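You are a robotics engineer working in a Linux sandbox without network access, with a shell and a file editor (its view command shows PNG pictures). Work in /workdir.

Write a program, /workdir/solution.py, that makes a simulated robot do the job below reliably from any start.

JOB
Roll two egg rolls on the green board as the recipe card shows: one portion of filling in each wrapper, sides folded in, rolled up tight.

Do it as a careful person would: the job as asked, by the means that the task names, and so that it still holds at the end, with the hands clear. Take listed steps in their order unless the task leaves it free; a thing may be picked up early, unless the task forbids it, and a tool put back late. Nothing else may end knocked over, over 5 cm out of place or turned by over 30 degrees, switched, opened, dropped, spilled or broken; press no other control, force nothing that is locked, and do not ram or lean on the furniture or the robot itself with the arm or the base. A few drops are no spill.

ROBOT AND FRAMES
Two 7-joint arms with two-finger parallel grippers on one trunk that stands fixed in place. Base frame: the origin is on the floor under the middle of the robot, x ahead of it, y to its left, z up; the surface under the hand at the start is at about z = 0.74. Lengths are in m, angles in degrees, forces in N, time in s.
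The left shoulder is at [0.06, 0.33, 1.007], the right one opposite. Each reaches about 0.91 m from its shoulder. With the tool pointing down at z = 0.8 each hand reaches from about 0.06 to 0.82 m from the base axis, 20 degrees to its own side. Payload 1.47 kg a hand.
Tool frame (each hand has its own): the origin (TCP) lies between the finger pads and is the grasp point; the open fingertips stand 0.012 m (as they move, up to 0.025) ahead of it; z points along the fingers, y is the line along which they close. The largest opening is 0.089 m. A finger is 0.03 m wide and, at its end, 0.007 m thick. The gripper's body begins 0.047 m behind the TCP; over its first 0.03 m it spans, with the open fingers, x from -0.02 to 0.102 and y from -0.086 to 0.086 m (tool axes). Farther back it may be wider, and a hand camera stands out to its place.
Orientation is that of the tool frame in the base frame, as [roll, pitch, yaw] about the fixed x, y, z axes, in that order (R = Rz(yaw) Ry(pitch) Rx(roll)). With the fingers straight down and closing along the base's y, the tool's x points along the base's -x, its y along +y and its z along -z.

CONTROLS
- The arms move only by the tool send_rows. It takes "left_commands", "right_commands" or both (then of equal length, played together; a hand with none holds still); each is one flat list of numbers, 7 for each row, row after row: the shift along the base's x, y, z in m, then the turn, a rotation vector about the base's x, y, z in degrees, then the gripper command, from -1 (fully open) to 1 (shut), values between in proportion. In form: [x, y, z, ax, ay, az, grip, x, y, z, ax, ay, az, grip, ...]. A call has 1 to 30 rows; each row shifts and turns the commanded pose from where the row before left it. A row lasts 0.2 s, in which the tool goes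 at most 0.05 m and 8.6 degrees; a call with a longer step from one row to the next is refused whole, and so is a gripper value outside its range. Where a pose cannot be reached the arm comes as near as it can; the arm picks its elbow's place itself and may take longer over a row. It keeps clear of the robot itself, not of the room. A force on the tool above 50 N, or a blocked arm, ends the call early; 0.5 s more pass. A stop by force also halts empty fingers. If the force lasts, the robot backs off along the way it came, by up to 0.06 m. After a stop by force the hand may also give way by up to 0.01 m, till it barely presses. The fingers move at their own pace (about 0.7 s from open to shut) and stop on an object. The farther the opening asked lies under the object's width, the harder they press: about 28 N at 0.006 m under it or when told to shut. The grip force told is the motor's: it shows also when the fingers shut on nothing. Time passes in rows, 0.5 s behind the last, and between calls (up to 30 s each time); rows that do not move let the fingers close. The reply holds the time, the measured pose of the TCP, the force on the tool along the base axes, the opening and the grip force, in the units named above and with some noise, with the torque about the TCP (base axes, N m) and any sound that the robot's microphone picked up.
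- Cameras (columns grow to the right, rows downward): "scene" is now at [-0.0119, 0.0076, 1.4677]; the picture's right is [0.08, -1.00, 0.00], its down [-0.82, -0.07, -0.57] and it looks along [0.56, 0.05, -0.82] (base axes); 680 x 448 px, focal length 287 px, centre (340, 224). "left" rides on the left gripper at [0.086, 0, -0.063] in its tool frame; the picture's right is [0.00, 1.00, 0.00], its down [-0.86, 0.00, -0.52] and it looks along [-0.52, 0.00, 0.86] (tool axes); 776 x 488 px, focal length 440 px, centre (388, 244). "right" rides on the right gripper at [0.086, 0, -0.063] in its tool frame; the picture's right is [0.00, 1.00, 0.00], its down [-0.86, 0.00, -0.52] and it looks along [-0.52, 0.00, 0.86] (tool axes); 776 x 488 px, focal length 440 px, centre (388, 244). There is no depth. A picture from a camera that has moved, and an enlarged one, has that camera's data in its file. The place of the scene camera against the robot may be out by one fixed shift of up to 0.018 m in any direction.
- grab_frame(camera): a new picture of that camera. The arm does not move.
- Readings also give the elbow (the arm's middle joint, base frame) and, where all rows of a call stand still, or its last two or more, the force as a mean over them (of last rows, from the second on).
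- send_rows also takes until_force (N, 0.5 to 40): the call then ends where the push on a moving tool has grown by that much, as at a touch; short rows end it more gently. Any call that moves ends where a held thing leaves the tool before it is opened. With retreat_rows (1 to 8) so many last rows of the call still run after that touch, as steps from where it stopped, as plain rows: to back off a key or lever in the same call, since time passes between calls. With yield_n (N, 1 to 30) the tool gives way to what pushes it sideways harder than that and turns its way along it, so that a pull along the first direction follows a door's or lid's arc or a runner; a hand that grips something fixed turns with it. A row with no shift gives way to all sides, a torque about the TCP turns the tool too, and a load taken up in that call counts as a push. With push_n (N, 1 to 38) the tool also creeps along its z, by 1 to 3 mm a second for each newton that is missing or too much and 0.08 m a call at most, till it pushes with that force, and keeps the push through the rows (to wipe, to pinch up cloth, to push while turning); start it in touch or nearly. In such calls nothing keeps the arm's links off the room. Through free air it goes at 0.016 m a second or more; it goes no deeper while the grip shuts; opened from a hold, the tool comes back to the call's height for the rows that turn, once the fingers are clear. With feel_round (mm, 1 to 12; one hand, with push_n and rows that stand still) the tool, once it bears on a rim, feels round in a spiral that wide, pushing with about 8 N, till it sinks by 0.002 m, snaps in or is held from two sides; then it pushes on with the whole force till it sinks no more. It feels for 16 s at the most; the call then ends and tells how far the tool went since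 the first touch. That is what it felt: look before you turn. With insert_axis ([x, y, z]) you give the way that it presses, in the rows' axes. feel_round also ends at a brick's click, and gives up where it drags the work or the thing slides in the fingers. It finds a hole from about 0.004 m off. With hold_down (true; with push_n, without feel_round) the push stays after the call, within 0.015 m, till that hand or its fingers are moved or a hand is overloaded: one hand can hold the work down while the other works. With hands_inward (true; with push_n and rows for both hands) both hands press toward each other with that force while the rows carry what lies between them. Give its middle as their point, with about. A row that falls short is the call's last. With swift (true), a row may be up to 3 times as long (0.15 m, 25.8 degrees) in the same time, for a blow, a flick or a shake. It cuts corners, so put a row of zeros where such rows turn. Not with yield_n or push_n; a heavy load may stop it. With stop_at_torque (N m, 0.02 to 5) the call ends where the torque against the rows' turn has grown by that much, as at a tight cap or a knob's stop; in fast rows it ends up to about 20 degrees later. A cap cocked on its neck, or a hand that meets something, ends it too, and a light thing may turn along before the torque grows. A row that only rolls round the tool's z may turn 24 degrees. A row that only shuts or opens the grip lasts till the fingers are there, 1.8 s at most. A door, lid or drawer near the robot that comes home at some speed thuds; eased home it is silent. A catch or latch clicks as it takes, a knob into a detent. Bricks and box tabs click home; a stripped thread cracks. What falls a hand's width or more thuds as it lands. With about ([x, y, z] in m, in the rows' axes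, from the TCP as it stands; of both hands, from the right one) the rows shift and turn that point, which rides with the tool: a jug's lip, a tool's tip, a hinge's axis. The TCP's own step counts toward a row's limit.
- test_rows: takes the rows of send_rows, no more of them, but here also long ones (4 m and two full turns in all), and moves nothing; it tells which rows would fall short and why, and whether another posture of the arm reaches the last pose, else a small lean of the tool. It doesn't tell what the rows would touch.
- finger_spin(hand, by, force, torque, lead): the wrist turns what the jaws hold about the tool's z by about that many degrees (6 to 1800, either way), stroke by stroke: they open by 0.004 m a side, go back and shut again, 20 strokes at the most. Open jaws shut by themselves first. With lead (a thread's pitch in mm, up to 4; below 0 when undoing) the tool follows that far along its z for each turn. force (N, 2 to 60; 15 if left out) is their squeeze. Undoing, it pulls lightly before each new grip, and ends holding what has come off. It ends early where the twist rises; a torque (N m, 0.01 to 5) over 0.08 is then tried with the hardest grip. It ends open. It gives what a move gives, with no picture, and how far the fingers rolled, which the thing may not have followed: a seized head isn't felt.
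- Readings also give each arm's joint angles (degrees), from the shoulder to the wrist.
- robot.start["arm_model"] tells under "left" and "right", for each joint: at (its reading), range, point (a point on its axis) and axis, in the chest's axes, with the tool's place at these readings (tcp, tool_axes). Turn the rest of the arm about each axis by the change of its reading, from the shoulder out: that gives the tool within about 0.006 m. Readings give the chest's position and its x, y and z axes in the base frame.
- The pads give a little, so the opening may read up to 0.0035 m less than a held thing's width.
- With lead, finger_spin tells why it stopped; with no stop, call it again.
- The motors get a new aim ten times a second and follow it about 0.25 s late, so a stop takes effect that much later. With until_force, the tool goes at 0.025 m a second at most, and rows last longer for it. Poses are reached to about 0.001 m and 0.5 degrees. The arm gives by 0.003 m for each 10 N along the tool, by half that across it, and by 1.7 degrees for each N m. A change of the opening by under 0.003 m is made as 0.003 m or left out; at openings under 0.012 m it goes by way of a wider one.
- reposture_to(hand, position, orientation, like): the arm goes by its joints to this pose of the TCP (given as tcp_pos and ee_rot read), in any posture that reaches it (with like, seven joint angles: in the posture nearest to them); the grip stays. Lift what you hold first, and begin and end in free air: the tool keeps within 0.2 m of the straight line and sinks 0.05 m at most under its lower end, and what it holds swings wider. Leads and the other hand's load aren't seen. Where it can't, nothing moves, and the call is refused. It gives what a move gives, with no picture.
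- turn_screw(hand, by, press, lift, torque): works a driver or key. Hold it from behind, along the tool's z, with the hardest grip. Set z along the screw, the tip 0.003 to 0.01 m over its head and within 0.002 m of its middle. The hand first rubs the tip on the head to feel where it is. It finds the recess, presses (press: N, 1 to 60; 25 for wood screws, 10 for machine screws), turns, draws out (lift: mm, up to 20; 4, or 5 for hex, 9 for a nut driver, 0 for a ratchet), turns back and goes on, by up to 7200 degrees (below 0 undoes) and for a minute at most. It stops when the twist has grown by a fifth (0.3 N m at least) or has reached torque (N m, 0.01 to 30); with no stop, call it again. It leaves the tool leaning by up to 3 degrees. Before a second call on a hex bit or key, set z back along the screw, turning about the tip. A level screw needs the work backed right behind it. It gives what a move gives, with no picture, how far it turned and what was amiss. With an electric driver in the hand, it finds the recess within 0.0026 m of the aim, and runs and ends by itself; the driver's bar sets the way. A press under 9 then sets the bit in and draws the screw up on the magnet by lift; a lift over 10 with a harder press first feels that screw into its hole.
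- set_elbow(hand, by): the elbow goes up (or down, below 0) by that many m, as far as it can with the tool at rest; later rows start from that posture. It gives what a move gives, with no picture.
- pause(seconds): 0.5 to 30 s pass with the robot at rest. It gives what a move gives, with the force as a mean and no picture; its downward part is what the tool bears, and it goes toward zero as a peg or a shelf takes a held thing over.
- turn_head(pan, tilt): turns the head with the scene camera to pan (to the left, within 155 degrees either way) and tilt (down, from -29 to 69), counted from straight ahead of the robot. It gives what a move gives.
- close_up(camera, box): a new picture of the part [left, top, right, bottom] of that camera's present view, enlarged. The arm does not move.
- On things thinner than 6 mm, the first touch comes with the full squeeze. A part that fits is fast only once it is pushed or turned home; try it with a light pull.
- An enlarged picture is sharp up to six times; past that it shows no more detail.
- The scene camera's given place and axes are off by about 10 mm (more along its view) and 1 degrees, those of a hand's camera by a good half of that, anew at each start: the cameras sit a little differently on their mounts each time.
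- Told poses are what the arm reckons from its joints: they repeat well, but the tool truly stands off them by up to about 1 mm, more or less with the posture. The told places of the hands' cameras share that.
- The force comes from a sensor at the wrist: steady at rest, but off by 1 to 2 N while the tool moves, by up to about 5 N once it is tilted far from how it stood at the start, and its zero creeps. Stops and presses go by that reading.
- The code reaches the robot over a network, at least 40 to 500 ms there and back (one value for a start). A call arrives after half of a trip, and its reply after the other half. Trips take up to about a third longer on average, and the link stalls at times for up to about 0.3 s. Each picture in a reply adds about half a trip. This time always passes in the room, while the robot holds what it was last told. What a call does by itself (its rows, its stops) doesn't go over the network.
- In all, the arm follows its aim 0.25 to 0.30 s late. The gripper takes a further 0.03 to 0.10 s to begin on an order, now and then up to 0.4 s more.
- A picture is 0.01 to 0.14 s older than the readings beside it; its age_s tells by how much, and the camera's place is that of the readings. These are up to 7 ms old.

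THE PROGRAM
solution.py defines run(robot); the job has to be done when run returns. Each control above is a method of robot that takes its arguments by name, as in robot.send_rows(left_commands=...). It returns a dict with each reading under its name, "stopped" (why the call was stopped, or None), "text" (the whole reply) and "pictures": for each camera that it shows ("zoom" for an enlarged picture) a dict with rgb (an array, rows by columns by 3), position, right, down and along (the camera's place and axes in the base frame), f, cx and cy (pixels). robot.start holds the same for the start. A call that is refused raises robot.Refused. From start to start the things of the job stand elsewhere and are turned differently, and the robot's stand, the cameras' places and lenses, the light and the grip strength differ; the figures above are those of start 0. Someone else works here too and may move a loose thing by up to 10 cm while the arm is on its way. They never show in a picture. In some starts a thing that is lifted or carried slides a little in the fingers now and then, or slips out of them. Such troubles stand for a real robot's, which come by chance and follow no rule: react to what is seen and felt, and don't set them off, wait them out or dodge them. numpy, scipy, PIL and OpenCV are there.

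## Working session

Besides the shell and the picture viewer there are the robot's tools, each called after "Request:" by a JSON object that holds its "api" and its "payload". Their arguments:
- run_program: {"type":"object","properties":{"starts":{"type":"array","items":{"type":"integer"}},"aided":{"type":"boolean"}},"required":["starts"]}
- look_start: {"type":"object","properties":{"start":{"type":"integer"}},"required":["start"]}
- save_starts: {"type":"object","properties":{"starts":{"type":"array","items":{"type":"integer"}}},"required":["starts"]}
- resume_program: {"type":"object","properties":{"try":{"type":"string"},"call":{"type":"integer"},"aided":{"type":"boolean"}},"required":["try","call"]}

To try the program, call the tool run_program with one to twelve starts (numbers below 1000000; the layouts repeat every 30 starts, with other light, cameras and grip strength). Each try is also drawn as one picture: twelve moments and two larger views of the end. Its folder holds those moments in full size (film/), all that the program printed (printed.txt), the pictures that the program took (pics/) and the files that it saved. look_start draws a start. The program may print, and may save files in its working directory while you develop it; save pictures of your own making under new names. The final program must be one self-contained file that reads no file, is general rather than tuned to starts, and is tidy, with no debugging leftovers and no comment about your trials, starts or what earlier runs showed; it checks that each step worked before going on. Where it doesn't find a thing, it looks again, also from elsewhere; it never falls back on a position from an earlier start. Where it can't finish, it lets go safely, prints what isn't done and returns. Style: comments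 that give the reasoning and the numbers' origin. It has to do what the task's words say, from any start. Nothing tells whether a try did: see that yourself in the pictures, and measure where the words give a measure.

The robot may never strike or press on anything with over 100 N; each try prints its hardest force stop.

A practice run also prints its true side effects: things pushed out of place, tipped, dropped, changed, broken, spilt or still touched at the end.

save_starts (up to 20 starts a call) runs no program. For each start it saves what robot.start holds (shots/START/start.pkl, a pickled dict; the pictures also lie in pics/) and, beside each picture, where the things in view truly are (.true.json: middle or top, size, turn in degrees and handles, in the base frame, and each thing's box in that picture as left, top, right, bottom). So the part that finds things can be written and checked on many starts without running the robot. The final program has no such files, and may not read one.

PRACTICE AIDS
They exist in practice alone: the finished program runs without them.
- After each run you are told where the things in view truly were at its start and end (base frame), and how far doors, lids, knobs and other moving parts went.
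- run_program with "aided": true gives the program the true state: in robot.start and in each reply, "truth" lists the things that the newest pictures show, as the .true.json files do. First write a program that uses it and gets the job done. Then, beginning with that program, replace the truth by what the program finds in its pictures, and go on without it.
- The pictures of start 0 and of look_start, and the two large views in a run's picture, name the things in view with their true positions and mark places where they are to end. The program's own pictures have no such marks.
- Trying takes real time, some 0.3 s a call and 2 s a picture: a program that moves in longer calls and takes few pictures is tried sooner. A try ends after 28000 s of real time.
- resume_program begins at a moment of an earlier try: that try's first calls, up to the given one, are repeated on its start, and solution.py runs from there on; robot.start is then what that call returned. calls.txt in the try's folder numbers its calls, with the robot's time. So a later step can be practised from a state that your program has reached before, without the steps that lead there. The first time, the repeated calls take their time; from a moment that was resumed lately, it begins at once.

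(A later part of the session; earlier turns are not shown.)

```bash
cd /workdir/dev2; wc -l main.py; sed -n 1,420p main.py
```

```text
1194 main.py
"""Roll two egg rolls on the green board, by the four steps of the recipe card.

1. A filling is laid across each wrapper, near its front edge.
2. Each side of the wrapper is pinched up and folded to the middle, and the folds are pressed flat.
3. The hand is laid nearly level on the front of the packet and rolls it away from the robot, as a
   plank rolls a log, stroke by stroke.
4. Short strokes go on till the seam lies underneath.

A hand camera looks after every step, and what it shows decides the next. Lengths are in m, angles
in degrees, forces in N.
"""
import itertools
import re

import cv2
import numpy as np
from scipy.optimize import least_squares
from scipy.spatial.transform import Rotation

UP = np.array([0.0, 0.0, 1.0])

# Sizes of the things. Two square wrappers lie side by side, evenly about the board's middle.
TABLE_Z = 0.74
BOARD_HALF = np.array([0.14, 0.265])
BOARD_THICK = 0.012
BOARD_Z = TABLE_Z + BOARD_THICK
DISH_Z = TABLE_Z + 0.005
SHEET = 0.215
SHEET_THICK = 0.002
SHEET_PITCH = 0.25
FILLING_HEIGHT = 0.023                      # it is 0.095 long and 0.029 wide

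# Sizes that follow from them.
FRONT_GAP = 0.0265                          # front edge to filling's middle: a lip of 0.012 to tuck under
FOLDED_HALF = 0.055                         # sides that meet in the middle halve the wrapper's width
ROLL_RADIUS = 0.019                         # the filling's mean radius and three layers of wrapper
CLOSED = 0.06                               # a roll is 0.05 across, so one shorter than this has no tail
STATIONS = np.arange(-0.09, 0.091, 0.01)    # where along a wrapper its sides are measured

# The robot.
WIDEST = 0.0888
FINGER_HALF = 0.015
CAMERA_IN_TOOL = np.array([0.086, 0.0, -0.063])
CAMERA_AXES = np.array([[0.0, 1.0, 0.0], [-0.86, 0.0, -0.52], [-0.52, 0.0, 0.86]])   # right, down, along
REACH = 0.68                                # level distance from the shoulder, fingers down, with some to spare
NEAREST_X = 0.29                            # any nearer, and a level hand's wrist comes up against the trunk
WRIST_BEHIND = 0.24                         # from the fingertips back to the wrist's joints
CLEAR_Z = BOARD_Z + 0.085                   # the tallest thing on the board, a standing flap, is 0.06 high
PARKED_POSTURE = [0, -45, -30, 140, -20, 80, -20]
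LEVEL_POSTURE = [67, 10, 5, 145, -95, 70, 150]

# Fingers that come off soft dough also end a call with these words, though nothing was lost.
LET_GO = 'left the tool'


class GiveUp(Exception):
    """A step failed and there is no safe way to go on with it."""


# ---------------------------------------------------------------- geometry

def attitude(angles):
    """Tool orientation for (yaw, pitch, roll). All zero is fingers down; pitch -90 is fingers ahead."""
    return Rotation.from_euler('ZYX', angles, degrees=True).as_matrix() @ np.diag([1.0, -1.0, -1.0])


def tip_ahead(opening):
    """How far the fingertips stand ahead of the TCP: they swing on links, from 0.012 (open) to 0.025."""
    sideways = 0.0355 - (WIDEST - opening) / 2
    return np.sqrt(0.055 ** 2 - sideways ** 2) - 0.030


def tcp_for(point, angles, opening, offset=0.0):
    """TCP that puts the middle of the fingertips (or a point offset along tool x) at point."""
    return point - attitude(angles) @ [offset, 0.0, tip_ahead(opening)]


def nearest_turn(angle, to, period):
    """The angle, give or take whole periods, that lies nearest to another."""
    return to + (angle - to + period / 2) % period - period / 2


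def slope(x, y):
    """Median slope over all pairs, which ears and notches in an outline do not sway."""
    i, j = np.triu_indices(len(x), 1)
    return np.median((y[j] - y[i]) / (x[j] - x[i]))


class Frame:
    """A place and a heading: u runs the way of rolling, v to its left."""

    def __init__(self, origin, yaw):
        self.origin, self.yaw = np.array(origin, float), float(yaw)
        self.u = np.array([np.cos(np.radians(yaw)), np.sin(np.radians(yaw)), 0.0])
        self.v = np.cross(UP, self.u)

    def at(self, u=0.0, v=0.0, z=0.0):
        return self.origin + np.multiply.outer(u, self.u) + np.multiply.outer(v, self.v) + z * UP

    def local(self, points):
        return (points - self.origin) @ np.stack([self.u, self.v], 1)

    def moved(self, u=0.0, v=0.0, turn=0.0, z=0.0):
        return Frame(self.at(u, v, z), self.yaw + turn)

    def carried(self, old, new):
        """This frame, had it gone along with one that went from old to new."""
        return new.moved(*old.local(self.origin), self.yaw - old.yaw, self.origin[2] - old.origin[2])

    def gap_to(self, other):
        return np.linalg.norm(self.local(other.origin))


HEAD_PLAN = Frame([0.52, 0.05, BOARD_Z], 0)   # the middle of all that the hands can reach


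# ---------------------------------------------------------------- seeing

def morph(mask, operation, size):
    disc = cv2.getStructuringElement(cv2.MORPH_ELLIPSE, (size, size))
    return cv2.morphologyEx(mask.astype(np.uint8), operation, disc) > 0


def blobs(mask, least):
    """The connected parts of mask that have at least so many cells, largest first."""
    _, labels, stats, _ = cv2.connectedComponentsWithStats(mask.astype(np.uint8))
    areas = stats[1:, cv2.CC_STAT_AREA]
    return [labels == i + 1 for i in np.argsort(-areas) if areas[i] >= least]


def hull(mask):
    """Mask of the convex hull round all but the specks of mask."""
    inside, parts = np.zeros(mask.shape, np.uint8), blobs(mask, 400)
    if parts:
        cells = np.argwhere(np.any(parts, axis=0))[:, ::-1]
        cv2.fillConvexPoly(inside, cv2.convexHull(cells.astype(np.int32)), 1)
    return inside > 0


class View:
    """A picture with its camera; mount is the camera's shift and turn off its told pose."""

    def __init__(self, picture, mount=np.zeros(6)):
        self.picture = picture
        told = np.array([picture['right'], picture['down'], picture['along']]).T
        self.eye = np.array(picture['position']) + told @ mount[:3]
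        self.axes = told @ Rotation.from_rotvec(mount[3:]).as_matrix()
        self.focal, self.centre = picture['f'], np.array([picture['cx'], picture['cy']]) - 0.5

    def shift(self, old, new):
        """Take the camera along with a frame that goes from old to new."""
        self.eye = Frame(self.eye, 0).carried(old, new).origin
        self.axes = Rotation.from_euler('z', new.yaw - old.yaw, degrees=True).as_matrix() @ self.axes

    def pixels(self, points):
        local = (points - self.eye) @ self.axes
        return self.centre + self.focal * local[..., :2] / np.maximum(local[..., 2:], 1e-3)

    def ground(self, pixels, z):
        """Where the pixels' rays meet the level z."""
        rays = np.c_[(pixels - self.centre) / self.focal, np.ones(len(pixels))] @ self.axes.T
        return self.eye + rays * (z - self.eye[2]) / rays[:, 2:]


class Plan:
    """A view redrawn from above on the level of a frame, in cells of 1 mm: rows along u, columns along v."""

    def __init__(self, view, frame, half):
        self.frame, self.half = frame, np.array(half)
        self.u, self.v = np.meshgrid(*[np.arange(-h, h, 0.001) for h in half], indexing='ij')
        pixels = view.pixels(frame.at(self.u, self.v)).astype(np.float32)
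        rgb = cv2.remap(np.array(view.picture['rgb'], np.float32), pixels, None, cv2.INTER_LINEAR)
        red, green, blue = np.log(cv2.GaussianBlur(rgb, (0, 0), 0.8) + 4).transpose(2, 0, 1)
        # Colour ratios hold in light and shade. ln(R/G) and ln(G/B) are about 0.1 and 0.2 on a wrapper,
        # 0.3 and 0.5 on the table's wood; ln(R/G) is -0.5 on the board.
        self.hue = np.dstack([red - green, green - blue])
        self.board = (red - green < -0.2) & (green - blue > -0.15)
        self.wood = red - blue > 0.6
        # The fingers are nearly black, as is all outside the picture.
        self.lit = green > np.log(48)
        # Pink: red over green, less the yellowness that wrapper and wood have too.
        self.pink = red - green - 0.6 * (green - blue)

    def metres(self, cells):
        return np.asarray(cells) * 0.001 - self.half

    def rectangle(self, mask):
        """Frame (u along the short side, heading ahead) and sides of the least box round mask."""
        corners = self.metres(cv2.boxPoints(cv2.minAreaRect(np.argwhere(mask).astype(np.float32))))
        sides = sorted([corners[1] - corners[0], corners[2] - corners[1]], key=np.linalg.norm)
        turn = nearest_turn(np.degrees(np.arctan2(sides[0][1], sides[0][0])), 0, 180)
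        return self.frame.moved(*corners.mean(0), turn), np.linalg.norm(sides, axis=1)

    def dough(self):
        """Mask of the wrapper nearest the plan's middle, or None. Even rolled up it covers 5000 cells."""
        over_board = hull(self.board)
        pieces = blobs(morph(over_board & self.lit & ~self.board, cv2.MORPH_OPEN, 5), 3000)
        if not pieces:
            return None
        piece = min(pieces, key=lambda piece: np.hypot(self.u[piece].mean(), self.v[piece].mean()))
        # What hangs over the board's edge is told from the wood by the hue of the rest.
        alike = np.linalg.norm(self.hue - np.median(self.hue[piece], axis=0), axis=2) < 0.13
        grown = blobs(piece | morph(piece | (alike & self.lit & ~over_board), cv2.MORPH_OPEN, 7), 3000)
        return max(grown, key=lambda blob: (blob & piece).sum())

    def pink_mask(self):
        """Cells that are pinker than what lies around them (a filling: by 0.1 to 0.3), and by how much."""
        smooth = cv2.GaussianBlur(np.where(self.lit, np.maximum(self.pink, -0.05), 0), (0, 0), 1.5)
        levels = np.clip((smooth + 0.1) * 500, 0, 255).astype(np.uint8)
        # A median over three times the filling's width gives the ground, whatever the colour cast.
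        excess = (levels.astype(float) - cv2.medianBlur(levels, 91)) / 500
        # Closing bridges the shreds of green and white in the meat.
        return morph((excess > 0.07) & self.lit, cv2.MORPH_CLOSE, 11), excess

    def fillings(self):
        """Frames of all pink things of a filling's size, v along their length."""
        mask, excess = self.pink_mask()
        found = []
        for blob in blobs(morph(mask, cv2.MORPH_OPEN, 5), 1000):
            frame, (width, length) = self.rectangle(blob)
            if 0.018 < width < 0.045 and 0.075 < length < 0.115 and np.percentile(excess[blob], 85) > 0.12:
                found.append(frame)
        return found


def sheet_outline(view, guess):
    """First fit of a flat wrapper near guess and the pixels where it borders on the board, or None."""
    plan = Plan(view, guess.moved(z=SHEET_THICK / 2), (0.2, 0.2))
    sheet = plan.dough()
    # The picture may cut a part off, and a camera that sits 0.05 off along its view errs by 40 % in area.
    if sheet is None or not 0.5 < sheet.sum() * 1e-6 / SHEET ** 2 < 1.5:
        return None
    frame, _ = plan.rectangle(sheet)
    border = (sheet & morph(plan.board, cv2.MORPH_DILATE, 3)) | (plan.board & morph(sheet, cv2.MORPH_DILATE, 3))
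    pixels = view.pixels(plan.frame.at(*plan.metres(np.argwhere(border)[::4]).T))
    return Frame(frame.at(z=-SHEET_THICK / 2), nearest_turn(frame.yaw, guess.yaw, 90)), pixels


def fit_square(views, outlines, start, mount=None):
    """Fit the wrapper's square to its outline in some views, and the camera's mount if none is given.

    Returns the frame, the mount and the typical miss.
    """
    # A hand camera sits off by some 5 mm, twice that along its view, and by 0.01 rad.
    spread = np.array([0.005, 0.005, 0.01, 0.01, 0.01, 0.01])

    def unpack(x):
        return start.moved(x[0], x[1], 100 * x[2]), x[3:] if mount is None else mount

    def misses(x):
        frame, camera = unpack(x)
        points = [View(view.picture, camera).ground(pixels, BOARD_Z + SHEET_THICK / 2)
                  for view, pixels in zip(views, outlines)]
        return np.abs(frame.local(np.vstack(points))).max(1) - SHEET / 2

    def costs(x):
        # Neighbouring pixels err alike, so all together count as 60 readings good to 1 mm. Far
        # misses count less.
        off = misses(x) / 0.001
        return np.r_[off / (1 + off ** 2) ** 0.25 * np.sqrt(60 / len(off)), unpack(x)[1] / spread]

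    best = least_squares(costs, np.zeros(9 if mount is None else 3), x_scale=0.01).x
    return (*unpack(best), np.percentile(np.abs(misses(best)), 75))


def side_gaps(view, sheet, side):
    """The wrapper's frame, and how far out from its middle line one side (1 left, -1 right) lies at STATIONS.

    Folding drags the wrapper about, so the frame is taken anew from the far edge and the other side.
    """
    plan = Plan(view, sheet.moved(z=SHEET_THICK), (0.2, 0.2))
    mask = plan.dough()
    if mask is None:
        raise GiveUp('the wrapper is out of sight')
    u, v = plan.metres(np.argwhere(mask)).T
    this, other = [np.array([np.max(way * v[np.abs(u - a) < 0.003], initial=0) for a in STATIONS])
                   for way in (side, -side)]
    other_is_flat = np.median(other) > 0.085
    middle = side * ((SHEET / 2 if other_is_flat else FOLDED_HALF) - other)
    turn = slope(STATIONS, middle)
    shift = np.median(middle - turn * STATIONS)
    far = np.median([np.max(u[np.abs(v - shift - b) < 0.003], initial=0) for b in (-0.03, 0, 0.03)])
    return sheet.moved(far - SHEET / 2, shift, np.degrees(turn)), this - side * (shift + turn * STATIONS)


class Packet:
    """A folded or part-rolled wrapper as seen from above, found from a guess at its frame and length.

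    frame: at the middle of its near end, heading along it. length: from there to the far edge.
    width: across the filling. tail_off: v of the far edge's middle. pink: (u, v) of bare filling.
    """

    def __init__(self, view, frame, length):
        # Each pass redraws the view square to the heading that the last one found.
        for _ in range(3):
            # The outline that counts is that of the roll, at about the filling's middle height.
            plan = Plan(view, frame.moved(u=length / 2, z=0.015), (0.2, 0.16))
            mask = plan.dough()
            if mask is None:
                raise GiveUp('the wrapper is out of sight')
            cells = np.argwhere(mask)
            u, v = plan.metres(cells).T
            if view.pixels(plan.frame.at(u, v))[:, 1].max() > len(view.picture['rgb']) - 4:
                raise GiveUp('the wrapper is partly out of sight')
            head = v[u < np.percentile(u, 0.5) + 0.05]
            middle = (head.min() + head.max()) / 2
            # The ends of the roll are ragged, so near and far edge are taken from the middle 0.07.
            columns = np.unique(cells[np.abs(v - middle) < 0.035, 1])[::2]
            if len(columns) < 20:
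                raise GiveUp('the wrapper is out of shape')
            first = mask[:, columns].argmax(0)
            last = len(mask) - 1 - mask[::-1, columns].argmax(0)
            # A long packet shows its heading best by its centre line, a short one by its near edge.
            rows = np.arange(int(np.median(first)) + 10, int(np.median(last)) - 10, 2)
            if len(rows) > 80:
                turn = slope(rows, np.array([np.flatnonzero(mask[row]).mean() for row in rows]))
            else:
                turn = -slope(columns, first)
            near, far = np.median([first, last], axis=1) * 0.001 - plan.half[0]
            # The far edge lies on the board, so it is sighted down to that level.
            edge = view.ground(view.pixels(plan.frame.at(far, middle))[None], BOARD_Z + 2 * SHEET_THICK)[0]
            frame = plan.frame.moved(near, middle, np.degrees(np.arctan(turn)), z=-0.015)
            length = frame.local(edge)[0]
        self.frame, self.length = frame, length
        self.width = head.max() - head.min()
        self.tail_off = np.mean(v[u > far - 0.02]) - middle
        spots = blobs(plan.pink_mask()[0] & mask, 400)
        self.pink = frame.local(plan.frame.at(*plan.metres(np.argwhere(spots[0])).T)) if spots else None

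    @property
    def core(self):
        """u of the filling's middle. Its far face shows at first; later it is a radius from the near end."""
        if self.pink is not None:
            return np.percentile(self.pink[:, 0], 95) - 0.012
        return 0.028 if self.length > 0.135 else 0.024

    def corners(self):
        return [self.frame.at(u, v) for u in (0, self.length) for v in (-self.width / 2, self.width / 2)]


# ---------------------------------------------------------------- moving

class Hand:
    """One arm with its camera."""

    def __init__(self, robot, side):
        self.robot, self.side, self.reading = robot, side, robot.start
        self.sign = 1 if side == 'left' else -1
        self.shoulder = np.array(robot.start['chest position']) + robot.start['arm_model'][side]['point'][0]
        # The last joint is at mid range at yaw 0, which the left hand nears from below and the
        # right from above.
        self.angles = np.array([nearest_turn(self.read('ee_rot')[2], -180 * self.sign, 360), 0.0, 0.0])
        self.opening = WIDEST
        self.mount = np.zeros(6)
        self.parked = self.level = False

    def read(self, name):
        return np.array(self.reading[f'{self.side}_{name}'])

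    @property
    def pos(self):
        return self.read('tcp_pos')

    @property
    def rot(self):
        return Rotation.from_euler('xyz', self.read('ee_rot'), degrees=True).as_matrix()

    @property
    def tip(self):
        return self.pos + self.rot[:, 2] * tip_ahead(self.read('width'))

    @property
    def height(self):
        """How high over the board the lower corners of the fingertips stand, with the hand level."""
        return (self.tip - FINGER_HALF * self.rot[:, 0])[2] - BOARD_Z

    def reaches(self, point):
        return 0.2 < np.linalg.norm((point - self.shoulder)[:2]) < REACH

    def turn_to(self, angles):
        return np.degrees(Rotation.from_matrix(attitude(angles) @ self.rot.T).magnitude())

    def send(self, steps, **options):
        """Play steps (shift, turn, opening); returns why they were stopped, or None."""
        self.parked = False
        rows = [[*shift, *turn, np.clip(1 - 2 * opening / WIDEST, -1, 1)] for shift, turn, opening in steps]
        self.opening = steps[-1][2]
        for first in range(0, len(rows), 30):
            commands = np.ravel(rows[first:first + 30]).tolist()
            try:
                self.reading = self.robot.send_rows(**{f'{self.side}_commands': commands}, **options)
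            except self.robot.Refused as refusal:
                raise GiveUp(f'the {self.side} arm refused a move: {refusal}') from None
            if self.reading['stopped']:
                return self.reading['stopped']
        return None

    def steps_through(self, poses, start=None):
        """Steps through poses (TCP, angles, opening), from start or else the present pose."""
        steps = []
        pos, rot = (self.pos, self.rot) if start is None else (start[0], attitude(start[1]))
        for target, angles, opening in poses:
            turn = Rotation.from_matrix(attitude(angles) @ rot.T).as_rotvec(degrees=True)
            steps.append((target - pos, turn, opening))
            pos, rot = target, attitude(angles)
        return steps

    def follow(self, route):
        """Go along the legs (TCP, angles, opening, metres a row) that route() gives; a stop asks it anew."""
        for _ in range(5):
            turned = Rotation.from_matrix(self.rot @ attitude((0, 0, 0))).as_euler('ZYX', degrees=True)
            turned[0] = nearest_turn(turned[0], self.angles[0], 360)
            self.angles = turned
            poses = [(self.pos, turned, self.opening)]
            for *end, step in route():
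                start = poses[-1]
                # A row may turn by 8.6 degrees, and the fingers go 0.025 in its time.
                count = int(max(np.linalg.norm(end[0] - start[0]) / step, np.linalg.norm(end[1] - start[1]) / 7.5,
                                abs(end[2] - start[2]) / 0.015)) + 1
                # Later legs begin with a row at rest, which keeps the lagging arm from cutting corners.
```

```bash
cd /workdir/dev2; sed -n 420,820p main.py
```

```text
                # Later legs begin with a row at rest, which keeps the lagging arm from cutting corners.
                poses += [tuple(a + (b - a) * t for a, b in zip(start, end))
                          for t in np.linspace(0, 1, count + 1)[len(poses) == 1:]]
            stopped = self.send(self.steps_through(poses[1:]))
            target, angles, _ = poses[-1]
            self.angles = min((pose[1] for pose in poses), key=self.turn_to)
            if stopped and LET_GO not in stopped:
                raise GiveUp(f'the {self.side} arm met something: {stopped}')
            if not stopped and np.linalg.norm(target - self.pos) < 0.004 and self.turn_to(angles) < 3:
                self.angles = angles
                return
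        raise GiveUp(f'the {self.side} arm does not reach {np.round(target, 3)}')

    def move(self, target, angles=None, opening=None, step=0.04):
        """Go straight to a pose; what is left out stays as it is."""
        leg = (target, np.array(self.angles if angles is None else angles, float),
               self.opening if opening is None else opening, step)
        self.follow(lambda: [leg])

    def grip(self, *openings):
        """Stand still and go through these openings, one a row."""
        self.send([(np.zeros(3), np.zeros(3), opening) for opening in openings])

    def touch(self, depth, force):
        """Sink by depth at the most, till the push grows by force; tells whether it did."""
        floor = self.pos[2] - depth
        for _ in range(3):
            depth = self.pos[2] - floor
            # A stop takes effect a row late, so the rows are short: 2 mm.
            count = max(int(np.ceil(depth / 0.002)), 1)
            stopped = self.send([(-UP * depth / count, np.zeros(3), self.opening)] * count, until_force=force)
            if not stopped or LET_GO not in stopped:
                break
        return stopped is not None

    def press(self, force, shift=np.zeros(3), turn=0.0, rows=3, opening=None):
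        """Shift and turn (about the vertical) in so many rows while pushing straight down."""
        openings = np.linspace(self.opening, self.opening if opening is None else opening, rows + 1)[1:]
        self.push_through([(shift / rows, UP * turn / rows, width) for width in openings], force)
        self.angles = self.angles + [turn, 0, 0]

    def push_through(self, steps, force):
        """Play steps while pushing straight down; after a harmless stop, go on with the next row."""
        while steps:
            stopped = self.send(steps[:30], push_n=float(force), insert_axis=[0, 0, -1])
            if stopped and LET_GO not in stopped:
                raise GiveUp(f'the {self.side} arm met something: {stopped}')
            row = re.search(r'row (\d+)', stopped or '')
            steps = steps[max(int(row[1]), 1) if row else 30:]

    def travel(self, target, angles, opening=WIDEST, safe_z=TABLE_Z + 0.11):
        """Up, across and down, so that the fingers clear all that lies on the table."""
        angles = np.array(angles, float)
        if (angles[1] < -45) != self.level:
            self.change_posture()

        def route():
            legs = []
            if np.linalg.norm((target - self.pos)[:2]) > 0.004 or self.turn_to(angles) > 3:
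                if self.pos[2] < safe_z - 0.005:
                    legs.append((np.r_[self.pos[:2], safe_z], self.angles, self.opening, 0.03))
                legs.append((np.r_[target[:2], max(target[2], safe_z)], angles, opening, 0.04))
            return legs + [(target, angles, opening, 0.02)]

        self.follow(route)

    def change_posture(self):
        """Go from fingers down to fingers ahead or back, in the free room in front of the robot."""
        porch, ahead = np.array([0.35, 0.0, TABLE_Z + 0.21]), np.array([0.0, -72.0, 0.0])
        self.travel(porch, ahead if self.level else (0, 0, 0), safe_z=TABLE_Z + 0.15)
        if self.level:
            self.move(porch, (0, 0, 0))
        # Left to itself the arm would hang its wrist into the table or swing its elbow back into the
        # head's mast. The level posture has both on top, and rows keep them there.
        elif not self.reposture(porch, ahead, LEVEL_POSTURE):
            self.move(porch, ahead)
        self.level = not self.level

    def reposture(self, target, angles, joints):
        """Go by the joints to a pose, in the posture nearest to joints; tells whether it could."""
        orientation = Rotation.from_matrix(attitude(angles)).as_euler('xyz', degrees=True)
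        try:
            self.reading = self.robot.reposture_to(hand=self.side, position=target.tolist(),
                                                   orientation=orientation.tolist(), like=joints)
        except self.robot.Refused:
            return False
        self.angles = np.array(angles, float)
        return True

    def park(self):
        """Go out of the head's view and the other arm's way."""
        if self.parked:
            return
        # Things are only ever held low over the table, so this is the place to let go of them.
        if self.opening < 0.04:
            self.grip(0.045, 0.045)
        place = np.array([0.27, 0.53 * self.sign, TABLE_Z + 0.28])
        try:
            self.travel(place, (0, 0, 0), safe_z=TABLE_Z + 0.17)
        except GiveUp:
            if not self.reposture(place, (0, 0, 0), PARKED_POSTURE):
                raise
        self.parked, self.level = True, False

    def look(self, eye=None, angles=None):
        """A view from here, or with the camera at eye."""
        if eye is not None:
            self.travel(eye - attitude(angles) @ (CAMERA_IN_TOOL + self.mount[:3] @ CAMERA_AXES), angles)
        return View(self.robot.grab_frame(camera=self.side)['pictures'][self.side], self.mount)

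    def look_at_sheet(self, frame, yaw=None):
        """A view from 0.3 over frame, which takes in a whole wrapper between and beyond the fingers."""
        yaw = frame.yaw if yaw is None else yaw
        return self.look(Frame(frame.origin, yaw).at(u=0.06, z=0.3), (yaw, -15, 0))


# ---------------------------------------------------------------- the job

class Cook:
    """The recipe. Wrapper 0 is the right one, wrapper 1 the left."""

    def __init__(self, robot):
        self.robot = robot
        self.hands = [Hand(robot, 'left'), Hand(robot, 'right')]
        self.board = None
        self.table = HEAD_PLAN  # where the head's plan truly lies
        self.sheets = {}        # frames of the flat wrappers
        self.placed = {}        # fillings that lie where they belong
        self.leads = []         # places where other fillings were seen
        self.searches = itertools.cycle([(self.overview, 0), (self.survey, -0.02), (self.survey, 0.1),
                                         (self.overview, 1), (self.overview, 2), (self.overview, 3)])
        self.packets = {}       # the folded wrappers as last seen
        self.index = 0          # the wrapper being folded or rolled

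    def note(self, what, **things):
        pass

    def use(self, hand):
        """One hand works at a time; the other is parked."""
        for other in self.hands:
            if other is not hand:
                other.park()
        return hand

    def nearest_hand(self, point):
        return min(self.hands, key=lambda hand: np.linalg.norm(point - hand.shoulder))

    # -- finding the board and the wrappers

    def head_view(self, aim):
        """A view from the head, turned one of four ways (0: as it stands), with both hands out of the way."""
        self.use(None)
        if aim:
            self.robot.turn_head(pan=(0, -25, 25)[aim - 1], tilt=52)
        view = View(self.robot.grab_frame(camera='scene')['pictures']['scene'])
        view.shift(HEAD_PLAN, self.table)
        return view

    def overview(self, aim):
        """Plan of the table from the head."""
        return Plan(self.head_view(aim), HEAD_PLAN, (0.42, 0.65))

    def survey(self, ahead):
        """Plan, from the right hand, of the table beyond the board's right end."""
        spot = self.board.moved(ahead, -0.4)
        return Plan(self.use(self.hands[1]).look_at_sheet(spot), spot, (0.25, 0.3))

    def find_board(self, wanted):
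        """Find the board with the head, and on it the flat wrappers that are wanted."""
        for plan in map(self.overview, range(4)):
            # Beside two wrappers of 46000 cells each, 56000 cells of the board show.
            for green in blobs(plan.board, 20000)[:1]:
                board, size = plan.rectangle(green)
                patches = blobs(morph(hull(green) & ~green, cv2.MORPH_OPEN, 15), 30000)
                frames = [plan.rectangle(patch)[0] for patch in patches]
                sheets = {int(board.local(f.origin)[1] > 0): Frame(f.origin, nearest_turn(f.yaw, board.yaw, 90))
                          for f in frames}
                if np.abs(size / (2 * BOARD_HALF) - 1).max() < 0.15 and all(index in sheets for index in wanted):
                    self.board = board
                    self.sheets.update({index: sheets[index] for index in wanted})
                    self.leads = self.free_fillings(plan, board)
                    return
        raise GiveUp('the green board with its wrappers is not in sight')

    def check_board(self, view):
        """Find the board anew if a hand's view shows that someone has moved it."""
        plan = Plan(view, self.board, BOARD_HALF + 0.08)
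        beyond = np.maximum(np.abs(plan.u) - BOARD_HALF[0], np.abs(plan.v) - BOARD_HALF[1])
        # Its side faces may show up to their height beyond its outline. 2000 cells more are a strip of 0.01.
        wrong = (plan.board & (beyond > BOARD_THICK)) | (plan.wood & ~hull(plan.board) & (beyond < -BOARD_THICK))
        if (wrong & plan.lit).sum() > 2000:
            self.note('moved', old=self.board.origin, count=(wrong & plan.lit).sum())
            self.find_board([])
            self.note('moved', new=self.board.origin)

    def put_sheet(self, index, frame):
        """Take a wrapper's place from a hand camera. While it lies as at first, it gives the board's to 2 mm."""
        self.sheets[index] = frame
        board = frame.moved(v=(0.5 - index) * SHEET_PITCH)
        if board.gap_to(self.board) < 0.02:
            self.board = board

    def correct_head(self, told, true):
        """The head, which may be out by 0.05, has put at told what lies at true. Shift all that it sees."""
        self.table, self.board = self.table.carried(told, true), self.board.carried(told, true)
        self.sheets = {index: frame.carried(told, true) for index, frame in self.sheets.items()}
        self.leads = [frame.carried(told, true) for frame in self.leads]

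    def calibrate(self, hand, index):
        """Find how the hand's camera sits: its error turns with the hand, and the wrapper does not."""
        guess = self.sheets[index]
        for attempt in range(4):
            way = guess.origin - hand.shoulder
            bearing = np.degrees(np.arctan2(way[1], way[0]))
            views = [self.use(hand).look_at_sheet(guess, bearing + turn) for turn in (-75, 0, 75)]
            found = [sheet_outline(view, guess) for view in views]
            if all(found):
                frame, mount, miss = fit_square(views, [pixels for _, pixels in found], found[1][0])
                # A pixel spans 0.7 mm here.
                if miss < 0.0012:
                    hand.mount = mount
                    self.note('calibrated', hand=hand, frame=frame, miss=miss)
                    self.correct_head(self.sheets[index], frame)
                    self.put_sheet(index, frame)
                    return
            # The next views are aimed by these and by the head in turn.
            if any(found) and attempt % 2 == 0:
                guess = next(filter(None, found))[0]
            else:
                self.find_board([index])
                guess = self.sheets[index]
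        raise GiveUp(f'the {hand.side} camera does not make out a wrapper')

    def view_sheet(self, hand, index):
        """A view of a wrapper that is not yet rolled."""
        view = self.use(hand).look_at_sheet(self.sheets[index])
        self.check_board(view)
        return view

    def measure_sheet(self, hand, index):
        """Find a flat wrapper's place anew; returns the view."""
        for _ in range(3):
            view = self.view_sheet(hand, index)
            found = sheet_outline(view, self.sheets[index])
            if found:
                frame, _, miss = fit_square([view], [found[1]], found[0], hand.mount)
                if miss < 0.002:
                    self.put_sheet(index, frame)
                    self.note('sheet', frame=frame, miss=miss)
                    return view
            self.find_board([index])
        raise GiveUp('the wrapper does not lie flat and in sight')

    # -- step 1: filling near the front

    def floor_under(self, point):
        """Height of what a filling lies on there: a wrapper, or the dish."""
        return BOARD_Z + SHEET_THICK if (np.abs(self.board.local(point)) < BOARD_HALF).all() else DISH_Z

    def free_fillings(self, plan, near):
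        """The fillings in a plan that are in reach and not yet in place, the nearest to a frame first."""
        found = [f for f in plan.fillings() if all(f.gap_to(other) > 0.05 for other in self.placed.values())
                 and any(hand.reaches(f.origin) for hand in self.hands)]
        return sorted(found, key=near.gap_to)

    def next_lead(self):
        """A place where a filling was seen. With none left, the head and the right hand search in turn."""
        for _ in range(7):
            if self.leads:
                return self.leads.pop(0)
            search, where = next(self.searches)
            self.leads = self.free_fillings(search(where), self.board)
        raise GiveUp('no filling is in sight')

    def look_for_strays(self):
        """A filling is not where it should be: what the head sees now goes before the older leads."""
        seen = self.free_fillings(self.overview(0), self.board)
        self.leads = seen + [old for old in self.leads if all(old.gap_to(new) > 0.04 for new in seen)]

    @staticmethod
    def grip_angles(hand, frame):
        """Fingers across a filling; of the two ways round, that with the camera toward the other arm."""
        return nearest_turn(frame.yaw + 90, -60 * hand.sign, 180), 0, 0

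    def hover(self, hand, filling):
        """Go over the filling nearest to this one's place; returns it as seen from there, or None."""
        self.use(hand)
        for _ in range(3):
            floor = self.floor_under(filling.origin)
            hand.travel(np.r_[filling.origin[:2], floor + 0.11], self.grip_angles(hand, filling))
            below = Frame(np.r_[filling.origin[:2], floor + FILLING_HEIGHT / 2], filling.yaw)
            # The plan is wide enough for a filling that someone has moved by 0.1.
            found = self.free_fillings(Plan(hand.look(), below, (0.16, 0.16)), below)
            if not found:
                self.look_for_strays()
                break
            filling = found[0]
            self.note('filling', frame=filling)
            # Only from nearly straight above does the filling's own height not shift it.
            if filling.gap_to(below) < 0.03:
                return filling
            if not hand.reaches(filling.origin):
                self.leads.insert(0, filling)
                break
        return None

    def grasp(self, hand, filling, firmly):
        """Take the filling across its middle; tells whether the fingers feel it."""
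        floor, angles = self.floor_under(filling.origin), self.grip_angles(hand, filling)
        # An opening of 0.048 leaves 0.01 a side, and fits between two fillings in the dish.
        hand.move(tcp_for(filling.at(z=0.025), angles, 0.048), angles, 0.048)
        # The tips grow by 2 mm as they shut, so they stop 4 mm over the floor.
        if hand.touch(hand.tip[2] - floor - 0.004, 1.5):
            hand.move(hand.pos + 0.002 * UP)
        # If they stopped far higher, they stand on something.
        if hand.tip[2] < floor + 0.014:
            # The jaws' least steps, of 3 mm, push the filling to their middle without rolling it over.
            hand.grip(0.04, 0.0365, 0.0333, 0.0301)
            # It dents from 7 N on, and jaws that are held up 1 mm short of their aim squeeze with 20 N. So
            # they shut in one go, from 2 mm under its width on and narrower each time, till they just feel it.
            # The narrowest openings are for a filling that stands on edge.
            for opening in np.arange(0.027, 0.0205, -0.0007):
                hand.grip(opening + 0.008)
                hand.grip(opening)
                self.note('grip', hand=hand)
                # A hard squeeze eases off as the filling gives, so it is read again.
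                if hand.read('grasp_force') > 4:
                    hand.grip(opening, opening)
                if hand.read('grasp_force') > (1.05 if firmly else 0.65):
                    return True
        hand.grip(0.045)
        return False

    def carry(self, hand, filling, goal, firmly):
        """Take the filling to goal. It goes low, so that a slip does no harm; the next look shows one."""
        if self.grasp(hand, filling, firmly):
            over_floor = hand.tip[2] - self.floor_under(hand.tip)
            angles = np.array(self.grip_angles(hand, goal))
            down = tcp_for(goal.at(z=SHEET_THICK + over_floor + 0.0005), angles, hand.opening)
            # This just clears the dish's rim and another filling.
            high = down[2] + 0.032
            hand.follow(lambda: [(np.r_[hand.pos[:2], high], hand.angles, hand.opening, 0.015),
                                 (np.r_[down[:2], high], angles, hand.opening, 0.025)])
            hand.touch(hand.pos[2] - down[2], 2.5)
            hand.grip(0.032, 0.038, 0.045)
        hand.move(hand.pos + 0.06 * UP, step=0.02)

    def fetch(self, goal, viewer, firmly):
        """Follow the leads to a filling and carry it to goal, by way of the other wrapper if need be."""
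        for _ in range(8):
            lead = self.next_lead()
            hand = min((hand for hand in self.hands if hand.reaches(lead.origin)),
                       key=lambda hand: (not hand.reaches(goal.origin), hand is not viewer))
            filling = self.hover(hand, lead)
            if filling is None:
                continue
            # Should the carry fail, the filling is most likely still here.
            self.leads.insert(0, filling)
            if hand.reaches(goal.origin):
                self.carry(hand, filling, goal, firmly)
                return
            if self.placed:
                break
            # Only the other hand reaches the goal: set the filling down where both do.
            relay = goal.moved(v=hand.sign * SHEET_PITCH)
            self.carry(hand, filling, relay, firmly)
            self.leads.insert(0, relay)
        raise GiveUp('no filling can be brought to the wrapper')

    def fill(self, index):
        """See to it that one filling lies across the wrapper near its front; returns the last view."""
        def on_sheet(filling):
            return np.abs(self.sheets[index].local(filling.origin)).max() < SHEET / 2 + 0.02

        self.placed.pop(index, None)
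        mended = 0
        for attempt in range(12):
            viewer = self.nearest_hand(self.sheets[index].origin)
            view = self.measure_sheet(viewer, index)
            goal = self.sheets[index].moved(u=FRONT_GAP - SHEET / 2)
            plan = Plan(view, self.sheets[index].moved(z=SHEET_THICK + FILLING_HEIGHT / 2), (0.2, 0.2))
            lying = [f for f in self.free_fillings(plan, goal) if on_sheet(f)]
            if lying:
                self.leads = [f for f in self.leads if not on_sheet(f)]
                off, skew = goal.local(lying[0].origin), nearest_turn(lying[0].yaw - goal.yaw, 0, 180)
                self.note('placed', frame=lying[0], off=off, skew=skew)
                # The folds leave 7 mm at each end, and this slanting view errs by 3 mm. Each new grip
                # may dent the filling, so the bar drops.
                if max(*np.abs(off) / 0.005, abs(skew) / 4) < 1 + 0.3 * mended:
                    self.placed[index] = lying[0]
                    return view
                mended += 1
                self.leads = lying + self.leads
            elif attempt:
                self.look_for_strays()
            self.fetch(goal, viewer, firmly=attempt > 1 and not lying)
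        raise GiveUp('the filling would not stay in its place')

    # -- step 2: fold both sides in

    def pinch_and_fold(self, hand, edge, side, gap, inside):
```

```bash
cd /workdir/dev2; sed -n 820,1194p main.py
```

```text
    def pinch_and_fold(self, hand, edge, side, gap, inside):
        """Fold in a side (1 left, -1 right) whose edge is at that frame, gap from the middle line.

        One finger stands on the wrapper, by inside from the edge, the other on the board beside it. As
        they shut, the wrapper buckles up between them. Tells whether they held it.
        """
        out = side * edge.v
        opening = 0.034
        # Leaning by 2 degrees lifts the inner finger by about the wrapper's thickness.
        angles = np.array([edge.yaw, 0, -side * 2])
        hand.travel(tcp_for(edge.at(v=side * (opening / 2 - inside), z=0.008), angles, opening), angles, opening)
        hand.touch(0.012, 2)
        hand.press(4, rows=2)
        # The hand moves inward as it shuts, so that the inner finger stands still and holds the wrapper.
        hand.press(4, -out * (opening - 0.008) / 2, rows=4, opening=0.008)
        hand.press(4, rows=1, opening=0.0)
        self.note('pinch', hand=hand)
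        # A doubled wrapper reads as 0.003, empty fingers as 0.
        held = hand.read('width') > 0.0015
        if held:
            # The edge goes over in an arc to 0.02 short of the middle line and 0.02 over the board, from
            # where it falls. The arc is lower than the flap is wide, so the wrapper is not lifted.
            start = hand.tip
            across = gap - 0.02 + (start - edge.origin) @ out
            arc, whole = [], 0.8 * np.pi
            for part in np.arange(1, 11) / 10:
                inward = across * (1 - np.cos(part * whole)) / (1 - np.cos(whole))
                tip = start - out * inward + UP * 0.035 * np.sin(part * whole)
                leaning = angles + [0, 0, side * 25 * part]
                arc.append((tcp_for(tip, leaning, 0.01), leaning, 0.0))
            hand.send(hand.steps_through(arc))
            hand.angles = arc[-1][1]
        # Opening just a little and drawing back along the fingers leaves the flap as it lies.
        hand.grip(0.016, 0.016)
        hand.move(hand.pos - 0.04 * hand.rot[:, 2], step=0.014)
        return held

    def fold_side(self, hand, view, index, side):
        """Fold one side till it lies in along its whole length; returns the last view."""
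        # Less than 0.017 of wrapper does not buckle; far more leaves a lip that springs back.
        inside = 0.0205
        for _ in range(6):
            sheet, gaps = side_gaps(view, self.sheets[index], side)
            self.sheets[index] = sheet
            still_open = STATIONS[gaps > FOLDED_HALF + 0.02]
            if len(still_open) < 2:
                return view
            # Held just beyond the filling, the flap comes over both that and the tail.
            u = -0.04 if still_open[0] < -0.055 and still_open[-1] > -0.025 else np.median(still_open)
            beside = np.abs(STATIONS - u) < 0.035
            gap, flare = np.median(gaps[np.abs(STATIONS - u) < 0.015]), slope(STATIONS[beside], gaps[beside])
            edge = sheet.moved(u, side * gap, side * np.degrees(np.arctan(flare)))
            if not self.pinch_and_fold(hand, edge, side, gap, inside):
                inside += 0.002
            view = self.view_sheet(hand, index)
        raise GiveUp('a side would not stay folded in')

    def fold_sides(self, index):
        """Make sure of the filling, fold both sides over it and set the folds; returns the packet."""
        view = self.fill(index)
        hand = self.use(self.nearest_hand(self.sheets[index].origin))
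        for side in (-1, 1):
            view = self.fold_side(hand, view, index, side)
        packet = self.packet_in(view, self.sheets[index].moved(u=-SHEET / 2), SHEET)
        # The flaps stand up over the filling and blur the near end; the far edge is sharp.
        packet.frame, packet.length = packet.frame.moved(u=packet.length - SHEET), SHEET
        # Open folds would be a step for the roll to climb. One finger presses beside each fold, in three
        # places that leave little more than a finger's width between them.
        for u in (0.185, 0.143, 0.1):
            self.press_tail(hand, packet.frame.moved(u, packet.tail_off * u / SHEET), 0.085, 8)
        return packet

    def press_tail(self, hand, spot, opening, force):
        """Set both fingertips on the flat part of a packet. Leaning the hand adds 3 mm of reach a degree."""
        excess = np.linalg.norm((spot.origin - hand.shoulder)[:2]) - REACH
        angles = (spot.yaw, -np.clip(excess / 0.003, 0, 30), 0)
        hand.travel(tcp_for(spot.at(z=0.018), angles, opening), angles, opening, safe_z=CLEAR_Z)
        hand.touch(0.02, 2.5)
        hand.press(force)

    def packet_in(self, view, guess, length):
        packet = Packet(view, guess, length)
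        self.note('packet', packet=packet)
        if packet.length > SHEET + 0.03 or abs(packet.frame.yaw - self.board.yaw) > 55:
            raise GiveUp('the wrapper is out of shape')
        self.packets[self.index] = packet
        return packet

    # -- steps 3 and 4: front edge over, roll; tight, seam down

    def look_at_packet(self, hand, packet):
        """Measure the packet from over its near end, again if that is not where it was thought to be."""
        for _ in range(6):
            guess = packet.frame
            view = self.use(hand).look(guess.at(u=0.015, z=0.25), (guess.yaw, -50, 0))
            self.check_board(view)
            try:
                packet = self.packet_in(view, guess, packet.length)
            except GiveUp:
                # The head sees the whole table, if too coarsely to work by.
                self.note('ask head')
                packet = self.packet_in(self.head_view(0), guess, packet.length)
                continue
            u, v = guess.local(packet.frame.origin)
            # Beyond these bounds the view slants, or a finger may hide a part of the outline.
            if -0.018 < u < 0.05 and abs(v) < 0.03:
                return packet
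        raise GiveUp('the wrapper is out of sight')

    def far_corner(self, packet):
        """How far ahead of the board's middle the tail reaches."""
        return self.board.local(packet.frame.at(packet.length, np.array([-FOLDED_HALF, FOLDED_HALF])))[:, 0].max()

    def overhangs(self, frame):
        """Whether the near end of a packet at frame is so far out that the filling would tilt off the board."""
        near, aside = self.board.local(frame.origin)
        return near < -0.15 or abs(aside) > 0.215

    def cramped(self, packet):
        """Whether the packet hangs over the board's edge, or the next stroke could take the roll over it."""
        return self.overhangs(packet.frame) or self.far_corner(packet) > (0.132 if packet.length > 0.185 else 0.1)

    def strain(self, hand, frame, length):
        """By how far the wrist would leave its free room in rolling a packet up from frame."""
        wrist = frame.at(np.linspace(0, length + 0.04, 4) - WRIST_BEHIND)
        own, other = [np.linalg.norm((wrist - h.shoulder)[:, :2], axis=1) for h in self.hands[::hand.sign]]
        # The elbow folds to 0.28 and stretches to 0.61, and the other shoulder needs 0.22. The wrist's
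        # joints stay within their range while the line of rolling passes 0.2 inward of the own shoulder.
        inward = hand.sign * frame.local(hand.shoulder)[1]
        return max(0.28 - own.min(), own.max() - 0.61, 0.22 - other.min(), 0.2 - inward,
                   3 * (NEAREST_X - frame.origin[0]), 0)

    def lane(self, packet):
        """The hand to roll with, and the nearest place and heading on the board at which it can."""
        # A packet's middle line keeps 0.08 from the board's ends. The right one is rolled first, and keeps
        # off the flat left wrapper; the farther left the board lies, the more room it has to leave.
        room = (-0.18, 0.185 if self.index else np.clip(-0.04 - self.board.origin[1], -0.165, -0.115))
        others = [corner for index, other in self.packets.items() if index != self.index for corner in other.corners()]
        frame, length = packet.frame, packet.length
        # The tail creeps ahead in rolling, so it should end 0.06 short of the board's far edge.
        tails = (min(self.far_corner(packet), 0.08), 0.08, 0.095, 0.11, 0.12)
        choices = []
        for far, v, turn in itertools.product(tails, np.arange(*room, 0.01), range(-30, 31, 3)):
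            end = self.board.moved(far - FOLDED_HALF * abs(np.sin(np.radians(turn))), v, turn)
            goal = end.moved(u=-length)
            near, aside = self.board.local(goal.origin)
            within = near > -0.143 and room[0] - 0.005 < aside < room[1]
            # The gripper is 0.086 wide each way.
            if within and all(abs(goal.local(corner)[1]) > 0.1 for corner in others):
                way = goal.gap_to(frame) + np.linalg.norm(end.origin - frame.at(length))
                # Room for the arm counts most, then room for the tail, then the way to slide.
                cost = way + 0.003 * abs(turn) + 10 * max(far - 0.08, 0)
                choices += [(cost + 20 * self.strain(hand, goal, length), hand, goal) for hand in self.hands]
        if not choices:
            raise GiveUp('there is no room on the board to roll it')
        return min(choices, key=lambda choice: choice[0])[1:]

    def slide(self, packet, goal):
        """Slide the packet to goal by its tail. Pads grip dough better than the board does: 3 N take it along."""
        frame, opening = packet.frame, 0.07
        # The fingers take hold beyond the roll, short of the far edge, and 0.015 within the board.
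        holds = np.linspace(0.058, packet.length - 0.012, 30)
        tips = self.board.local(frame.at(holds[:, None], np.array([-0.5, 0.5]) * opening))
        outside = np.maximum(np.abs(tips) - BOARD_HALF + 0.015, 0).max((1, 2))
        hold = holds[np.argmin(10 * outside + np.abs(holds - 0.1))]
        hand = self.use(self.nearest_hand((frame.at(hold) + goal.at(hold)) / 2))
        self.press_tail(hand, frame.moved(u=hold), opening, 3)
        shift, turn = goal.at(hold) - frame.at(hold), goal.yaw - frame.yaw
        hand.press(3, shift, turn, rows=int(max(np.linalg.norm(shift) / 0.006, abs(turn) / 1.5)) + 1)
        hand.move(hand.pos + 0.03 * UP, step=0.008)
        packet.frame = goal

    def line_up(self, packet):
        """Bring the packet to where a hand can roll it; returns that hand and the packet."""
        for _ in range(4):
            roller, goal = self.lane(packet)
            self.note('lane', hand=roller, frame=goal, length=packet.length)
            self.slide(packet, goal)
            packet = self.look_at_packet(roller, packet)
            if not self.overhangs(packet.frame):
                return roller, packet
        raise GiveUp('the wrapper would not stay on the board')

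    def come_down(self, hand, spot, angles, opening, aside=0.0):
        """Bring the fingertips' lower corners down to spot; returns what the force sensor reads in free air.

        With aside, the hand comes down that far to the left of spot, and only then moves in.
        """
        # The fingers start wide, over the standing flaps, and gather them in on the way.
        beside = Frame(spot, angles[0]).at(v=aside)
        above = np.r_[beside[:2], BOARD_Z + 0.068]
        hand.travel(tcp_for(above, angles, WIDEST, -FINGER_HALF), angles, safe_z=CLEAR_Z)
        # With the hand level the sensor reads some newtons off.
        hand.grip(WIDEST, WIDEST, WIDEST)
        free = hand.read('contact_force')
        self.note('free', hand=hand)
        if aside:
            hand.move(tcp_for(beside, angles, WIDEST, -FINGER_HALF), step=0.006)
        hand.move(tcp_for(spot, angles, opening, -FINGER_HALF), opening=opening, step=0.003 if aside else 0.006)
        return free

    def lay_flaps(self, hand, packet):
        """Press the flaps' front corners onto the lip, which lays the flaps down on the filling.

        Flaps that stand up are not caught under the roll: they stick out at its ends, or let it spring open.
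        """
        # A flap that bares the filling to 0.028 from its middle leans outward, and a finger from above would fold
        # it out. That finger sweeps it in from the side, if the other flap lies well under the other finger.
        opening = 0.056
        right, left = (0, 0) if packet.pink is None else np.abs(np.percentile(packet.pink[:, 1], [3, 97]))
        self.note('bare', right=round(right, 4), left=round(left, 4))
        leaning = max(left, right) > 0.028 and min(left, right) < 0.02
        aside = np.sign(left - right) * (WIDEST - opening) / 2 if leaning else 0.0
        # The tips come down 2.5 mm short of the filling, on the flaps' middles. With the fingers 20 degrees
        # down, the gripper's body stays over the board's level.
        spot = packet.frame.at(packet.core - 0.017, 0, 0.028)
        free = self.come_down(hand, spot, (packet.frame.yaw, -70, 0), opening, aside)
        hand.touch(0.02, 4)
        hand.press(12 + free[2])
        self.note('tuck', height=hand.height, force=hand.read('contact_force') - free)
        hand.move(hand.pos + 0.03 * UP - 0.01 * packet.frame.u, step=0.004)
        return self.look_at_packet(hand, packet)

    def stroke(self, hand, core, top, lead, advance, noses, pace, force):
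        """Roll the packet, whose filling is at core, on by advance under the fingers' narrow sides.

        The tips come down to about top, by lead ahead of the filling's middle. noses: how far the
        fingers point down at the start and at the end. pace: how far the roll goes in a row.
        Returns how far it was rolled, and how far it may have slid on the board meanwhile.
        """
        # The fingers bear near both ends of the filling, so that it rolls straight.
        opening = 0.065

        def pose(rolled):
            # The tip rides round with the roll till the finger's side is tangent, then unwinds from it.
            nose = np.radians(np.interp(rolled, [0, advance], noses))
            angles = np.array([core.yaw, np.degrees(nose) - 90, 0])
            turned = np.arcsin(lead / ROLL_RADIUS) + rolled / ROLL_RADIUS
            contact = min(turned, nose)
            unwound = ROLL_RADIUS * (turned - contact)
            tip = core.at(rolled + ROLL_RADIUS * np.sin(contact) + unwound * np.cos(nose), 0,
                          top + ROLL_RADIUS * (np.cos(contact) - 1) - unwound * np.sin(nose))
            return tcp_for(tip, angles, opening, -FINGER_HALF), angles, opening

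        poses = [pose(rolled) for rolled in np.linspace(0, advance, int(advance / pace) + 2)]
        steps = hand.steps_through(poses[1:], poses[0])
        free = self.come_down(hand, core.at(lead, 0, top), poses[0][1], opening)
        # Tips that sink lower than the filling is high have missed it. Under 0.02 the gripper's body
        # would meet the board.
        hand.touch(hand.height - 0.021, 2.5)
        on_top = hand.height > FILLING_HEIGHT
        if on_top:
            hand.press(force + free[2], rows=2)
        done, sliding, part = 0, False, round(0.02 / pace)
        while on_top and done < len(steps):
            self.note('stroke', hand=hand, frame=core, height=hand.height)
            # After each 0.02: dough slides on the board from 0.4 of the load on, an arm that lags is
            # stuck, and tips close to the board have lost the roll.
            push = hand.read('contact_force') - free
            sliding = done > 0 and -push @ core.u > 0.38 * max(push[2], 5)
            stuck = (poses[done][0] - hand.pos) @ core.u > 0.012
            if sliding or stuck or hand.height < (0.01 if done else 0.02):
                self.note('abort', done=done, sliding=sliding)
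                break
            hand.push_through(steps[done:done + part], force + free[2])
            done = min(done + part, len(steps))
        self.note('stroke', hand=hand, frame=core, height=hand.height)
        # A slow lift lets the roll settle instead of springing back.
        hand.angles = poses[done][1]
        hand.move(hand.pos + 0.016 * UP, step=0.002)
        return advance * done / len(steps), 0.015 * sliding

    def next_stroke(self, hand, packet, seam, bias, stalled):
        """The stroke that suits how much is rolled up. seam: how far the far edge is from the near end."""
        frame = packet.frame.moved(u=packet.core + bias)
        # 6 N on each finger make the wrapper hug the filling, and stay under the 7 N that would dent it.
        # A very tight roll needs half as much again to grip the board; by then its layers spread the load.
        force = 19 if stalled and packet.length < 0.135 else 12
        # Each half turn takes up 0.055 of the length. Under 8 degrees of nose the wrist nears the table;
        # far over 14 the fingers squeeze the filling out backward. The first two strokes go slowly, so
        # that the front edge has time to tuck under. 0.069 is all that the fingers' length allows.
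        if packet.length > 0.185:
            return self.stroke(hand, frame, 0.036, -0.002, 0.065, (8, 15), 0.002, force)
        if packet.length > 0.135:
            return self.stroke(hand, frame, 0.048, 0, 0.069, (12, 14), 0.0025, force)
        # The roll stops just past the seam. Any farther, and that would come up behind and open.
        advance = np.clip(seam - packet.core + 0.004, 0.01, 0.069)
        return self.stroke(hand, frame, 0.048, -0.002, advance, (10, 14), 0.0025 if stalled else 0.005, force)

    def roll_up(self, packet):
        """Roll till no tail is left and the seam is underneath; returns the hand that did it."""
        hand, packet = self.line_up(packet)
        seam, bias, finishing, mishaps = packet.length, 0.0, 0, 0
        flaps_down = stalled = False
        # Three strokes close a roll; the rest are for the seam and for a roll that springs back.
        for _ in range(14):
            try:
                # A packet that nears the board's edge is drawn back while there is enough tail to hold.
                if seam > 0.07 and (self.cramped(packet) or self.strain(hand, packet.frame, packet.length) > 0.07):
                    hand, packet = self.line_up(packet)
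                    seam = packet.length
                if packet.length > 0.185 and not flaps_down:
                    packet, flaps_down = self.lay_flaps(hand, packet), True
                rolled, slid = self.next_stroke(hand, packet, seam, bias, stalled)
            except GiveUp:
                mishaps += 1
                if mishaps > 2:
                    raise
                self.note('mishap')
                rolled, slid = 0, 0
            edge = packet.frame.at(seam)
            finishing += packet.length < CLOSED
            # The roll may stay or spring back, so the camera goes halfway.
            packet.frame, packet.length = packet.frame.moved(u=rolled / 2), packet.length - rolled / 2
            packet = self.look_at_packet(hand, packet)
            # Once the far edge is hidden under the roll, it is taken to lie where it last lay.
            before, seam = seam, min(packet.frame.local(edge)[0] + slid, packet.length - 0.003)
            if packet.length > CLOSED + 0.012 or (packet.length > CLOSED and seam > packet.length - 0.012):
                seam = packet.length
            self.note('seam', seam=round(seam, 3))
            # Done when the roll rests on its seam, or keeps rocking back onto the strip just before it.
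            if seam < packet.length / 2 + 0.014 or (finishing > 2 and packet.length < CLOSED):
                return hand
            stalled = before - seam < 0.025 and packet.length > CLOSED
            # Fingers set too far back shove the roll at once; too far ahead, they lose it later.
            bias = np.clip(bias + (0.006 if rolled < 0.03 else -0.003), -0.005, 0.015) if stalled else 0.0
        raise GiveUp('the roll would not close')

    # -- the whole

    def work(self):
        self.find_board([0, 1])
        self.calibrate(self.hands[0], 1)
        self.calibrate(self.hands[1], 0)
        undone, rollers = {}, {}
        # The left wrapper is filled first, as its filling may have to go by way of the right one.
        try:
            self.fill(1)
        except GiveUp as trouble:
            undone[1] = trouble
        for index in sorted({0, 1} - set(undone)):
            self.index = index
            try:
                rollers[index] = self.roll_up(self.fold_sides(index))
            except GiveUp as trouble:
                undone[index] = trouble
        # The first roll has lain unwatched beside the work on the second.
        self.index = 0
        try:
            if 0 in rollers:
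                packet = self.look_at_packet(rollers[0], self.packets[0])
                if packet.length > CLOSED + 0.012:
                    self.roll_up(packet)
        except GiveUp as trouble:
            undone[0] = trouble
        for index, trouble in undone.items():
            print(f'Not done: the {("right", "left")[index]} roll: {trouble}')

    def clear(self):
        """Let go and take both hands away, the one at work first."""
        for hand in sorted(self.hands, key=lambda hand: hand.pos[2]):
            try:
                hand.park()
            except GiveUp as trouble:
                print(f'Not done: moving clear: {trouble}')


def run(robot):
    cook = Cook(robot)
    try:
        cook.work()
    except GiveUp as trouble:
        print(f'Not done: both rolls: {trouble}')
    finally:
        cook.clear()
```

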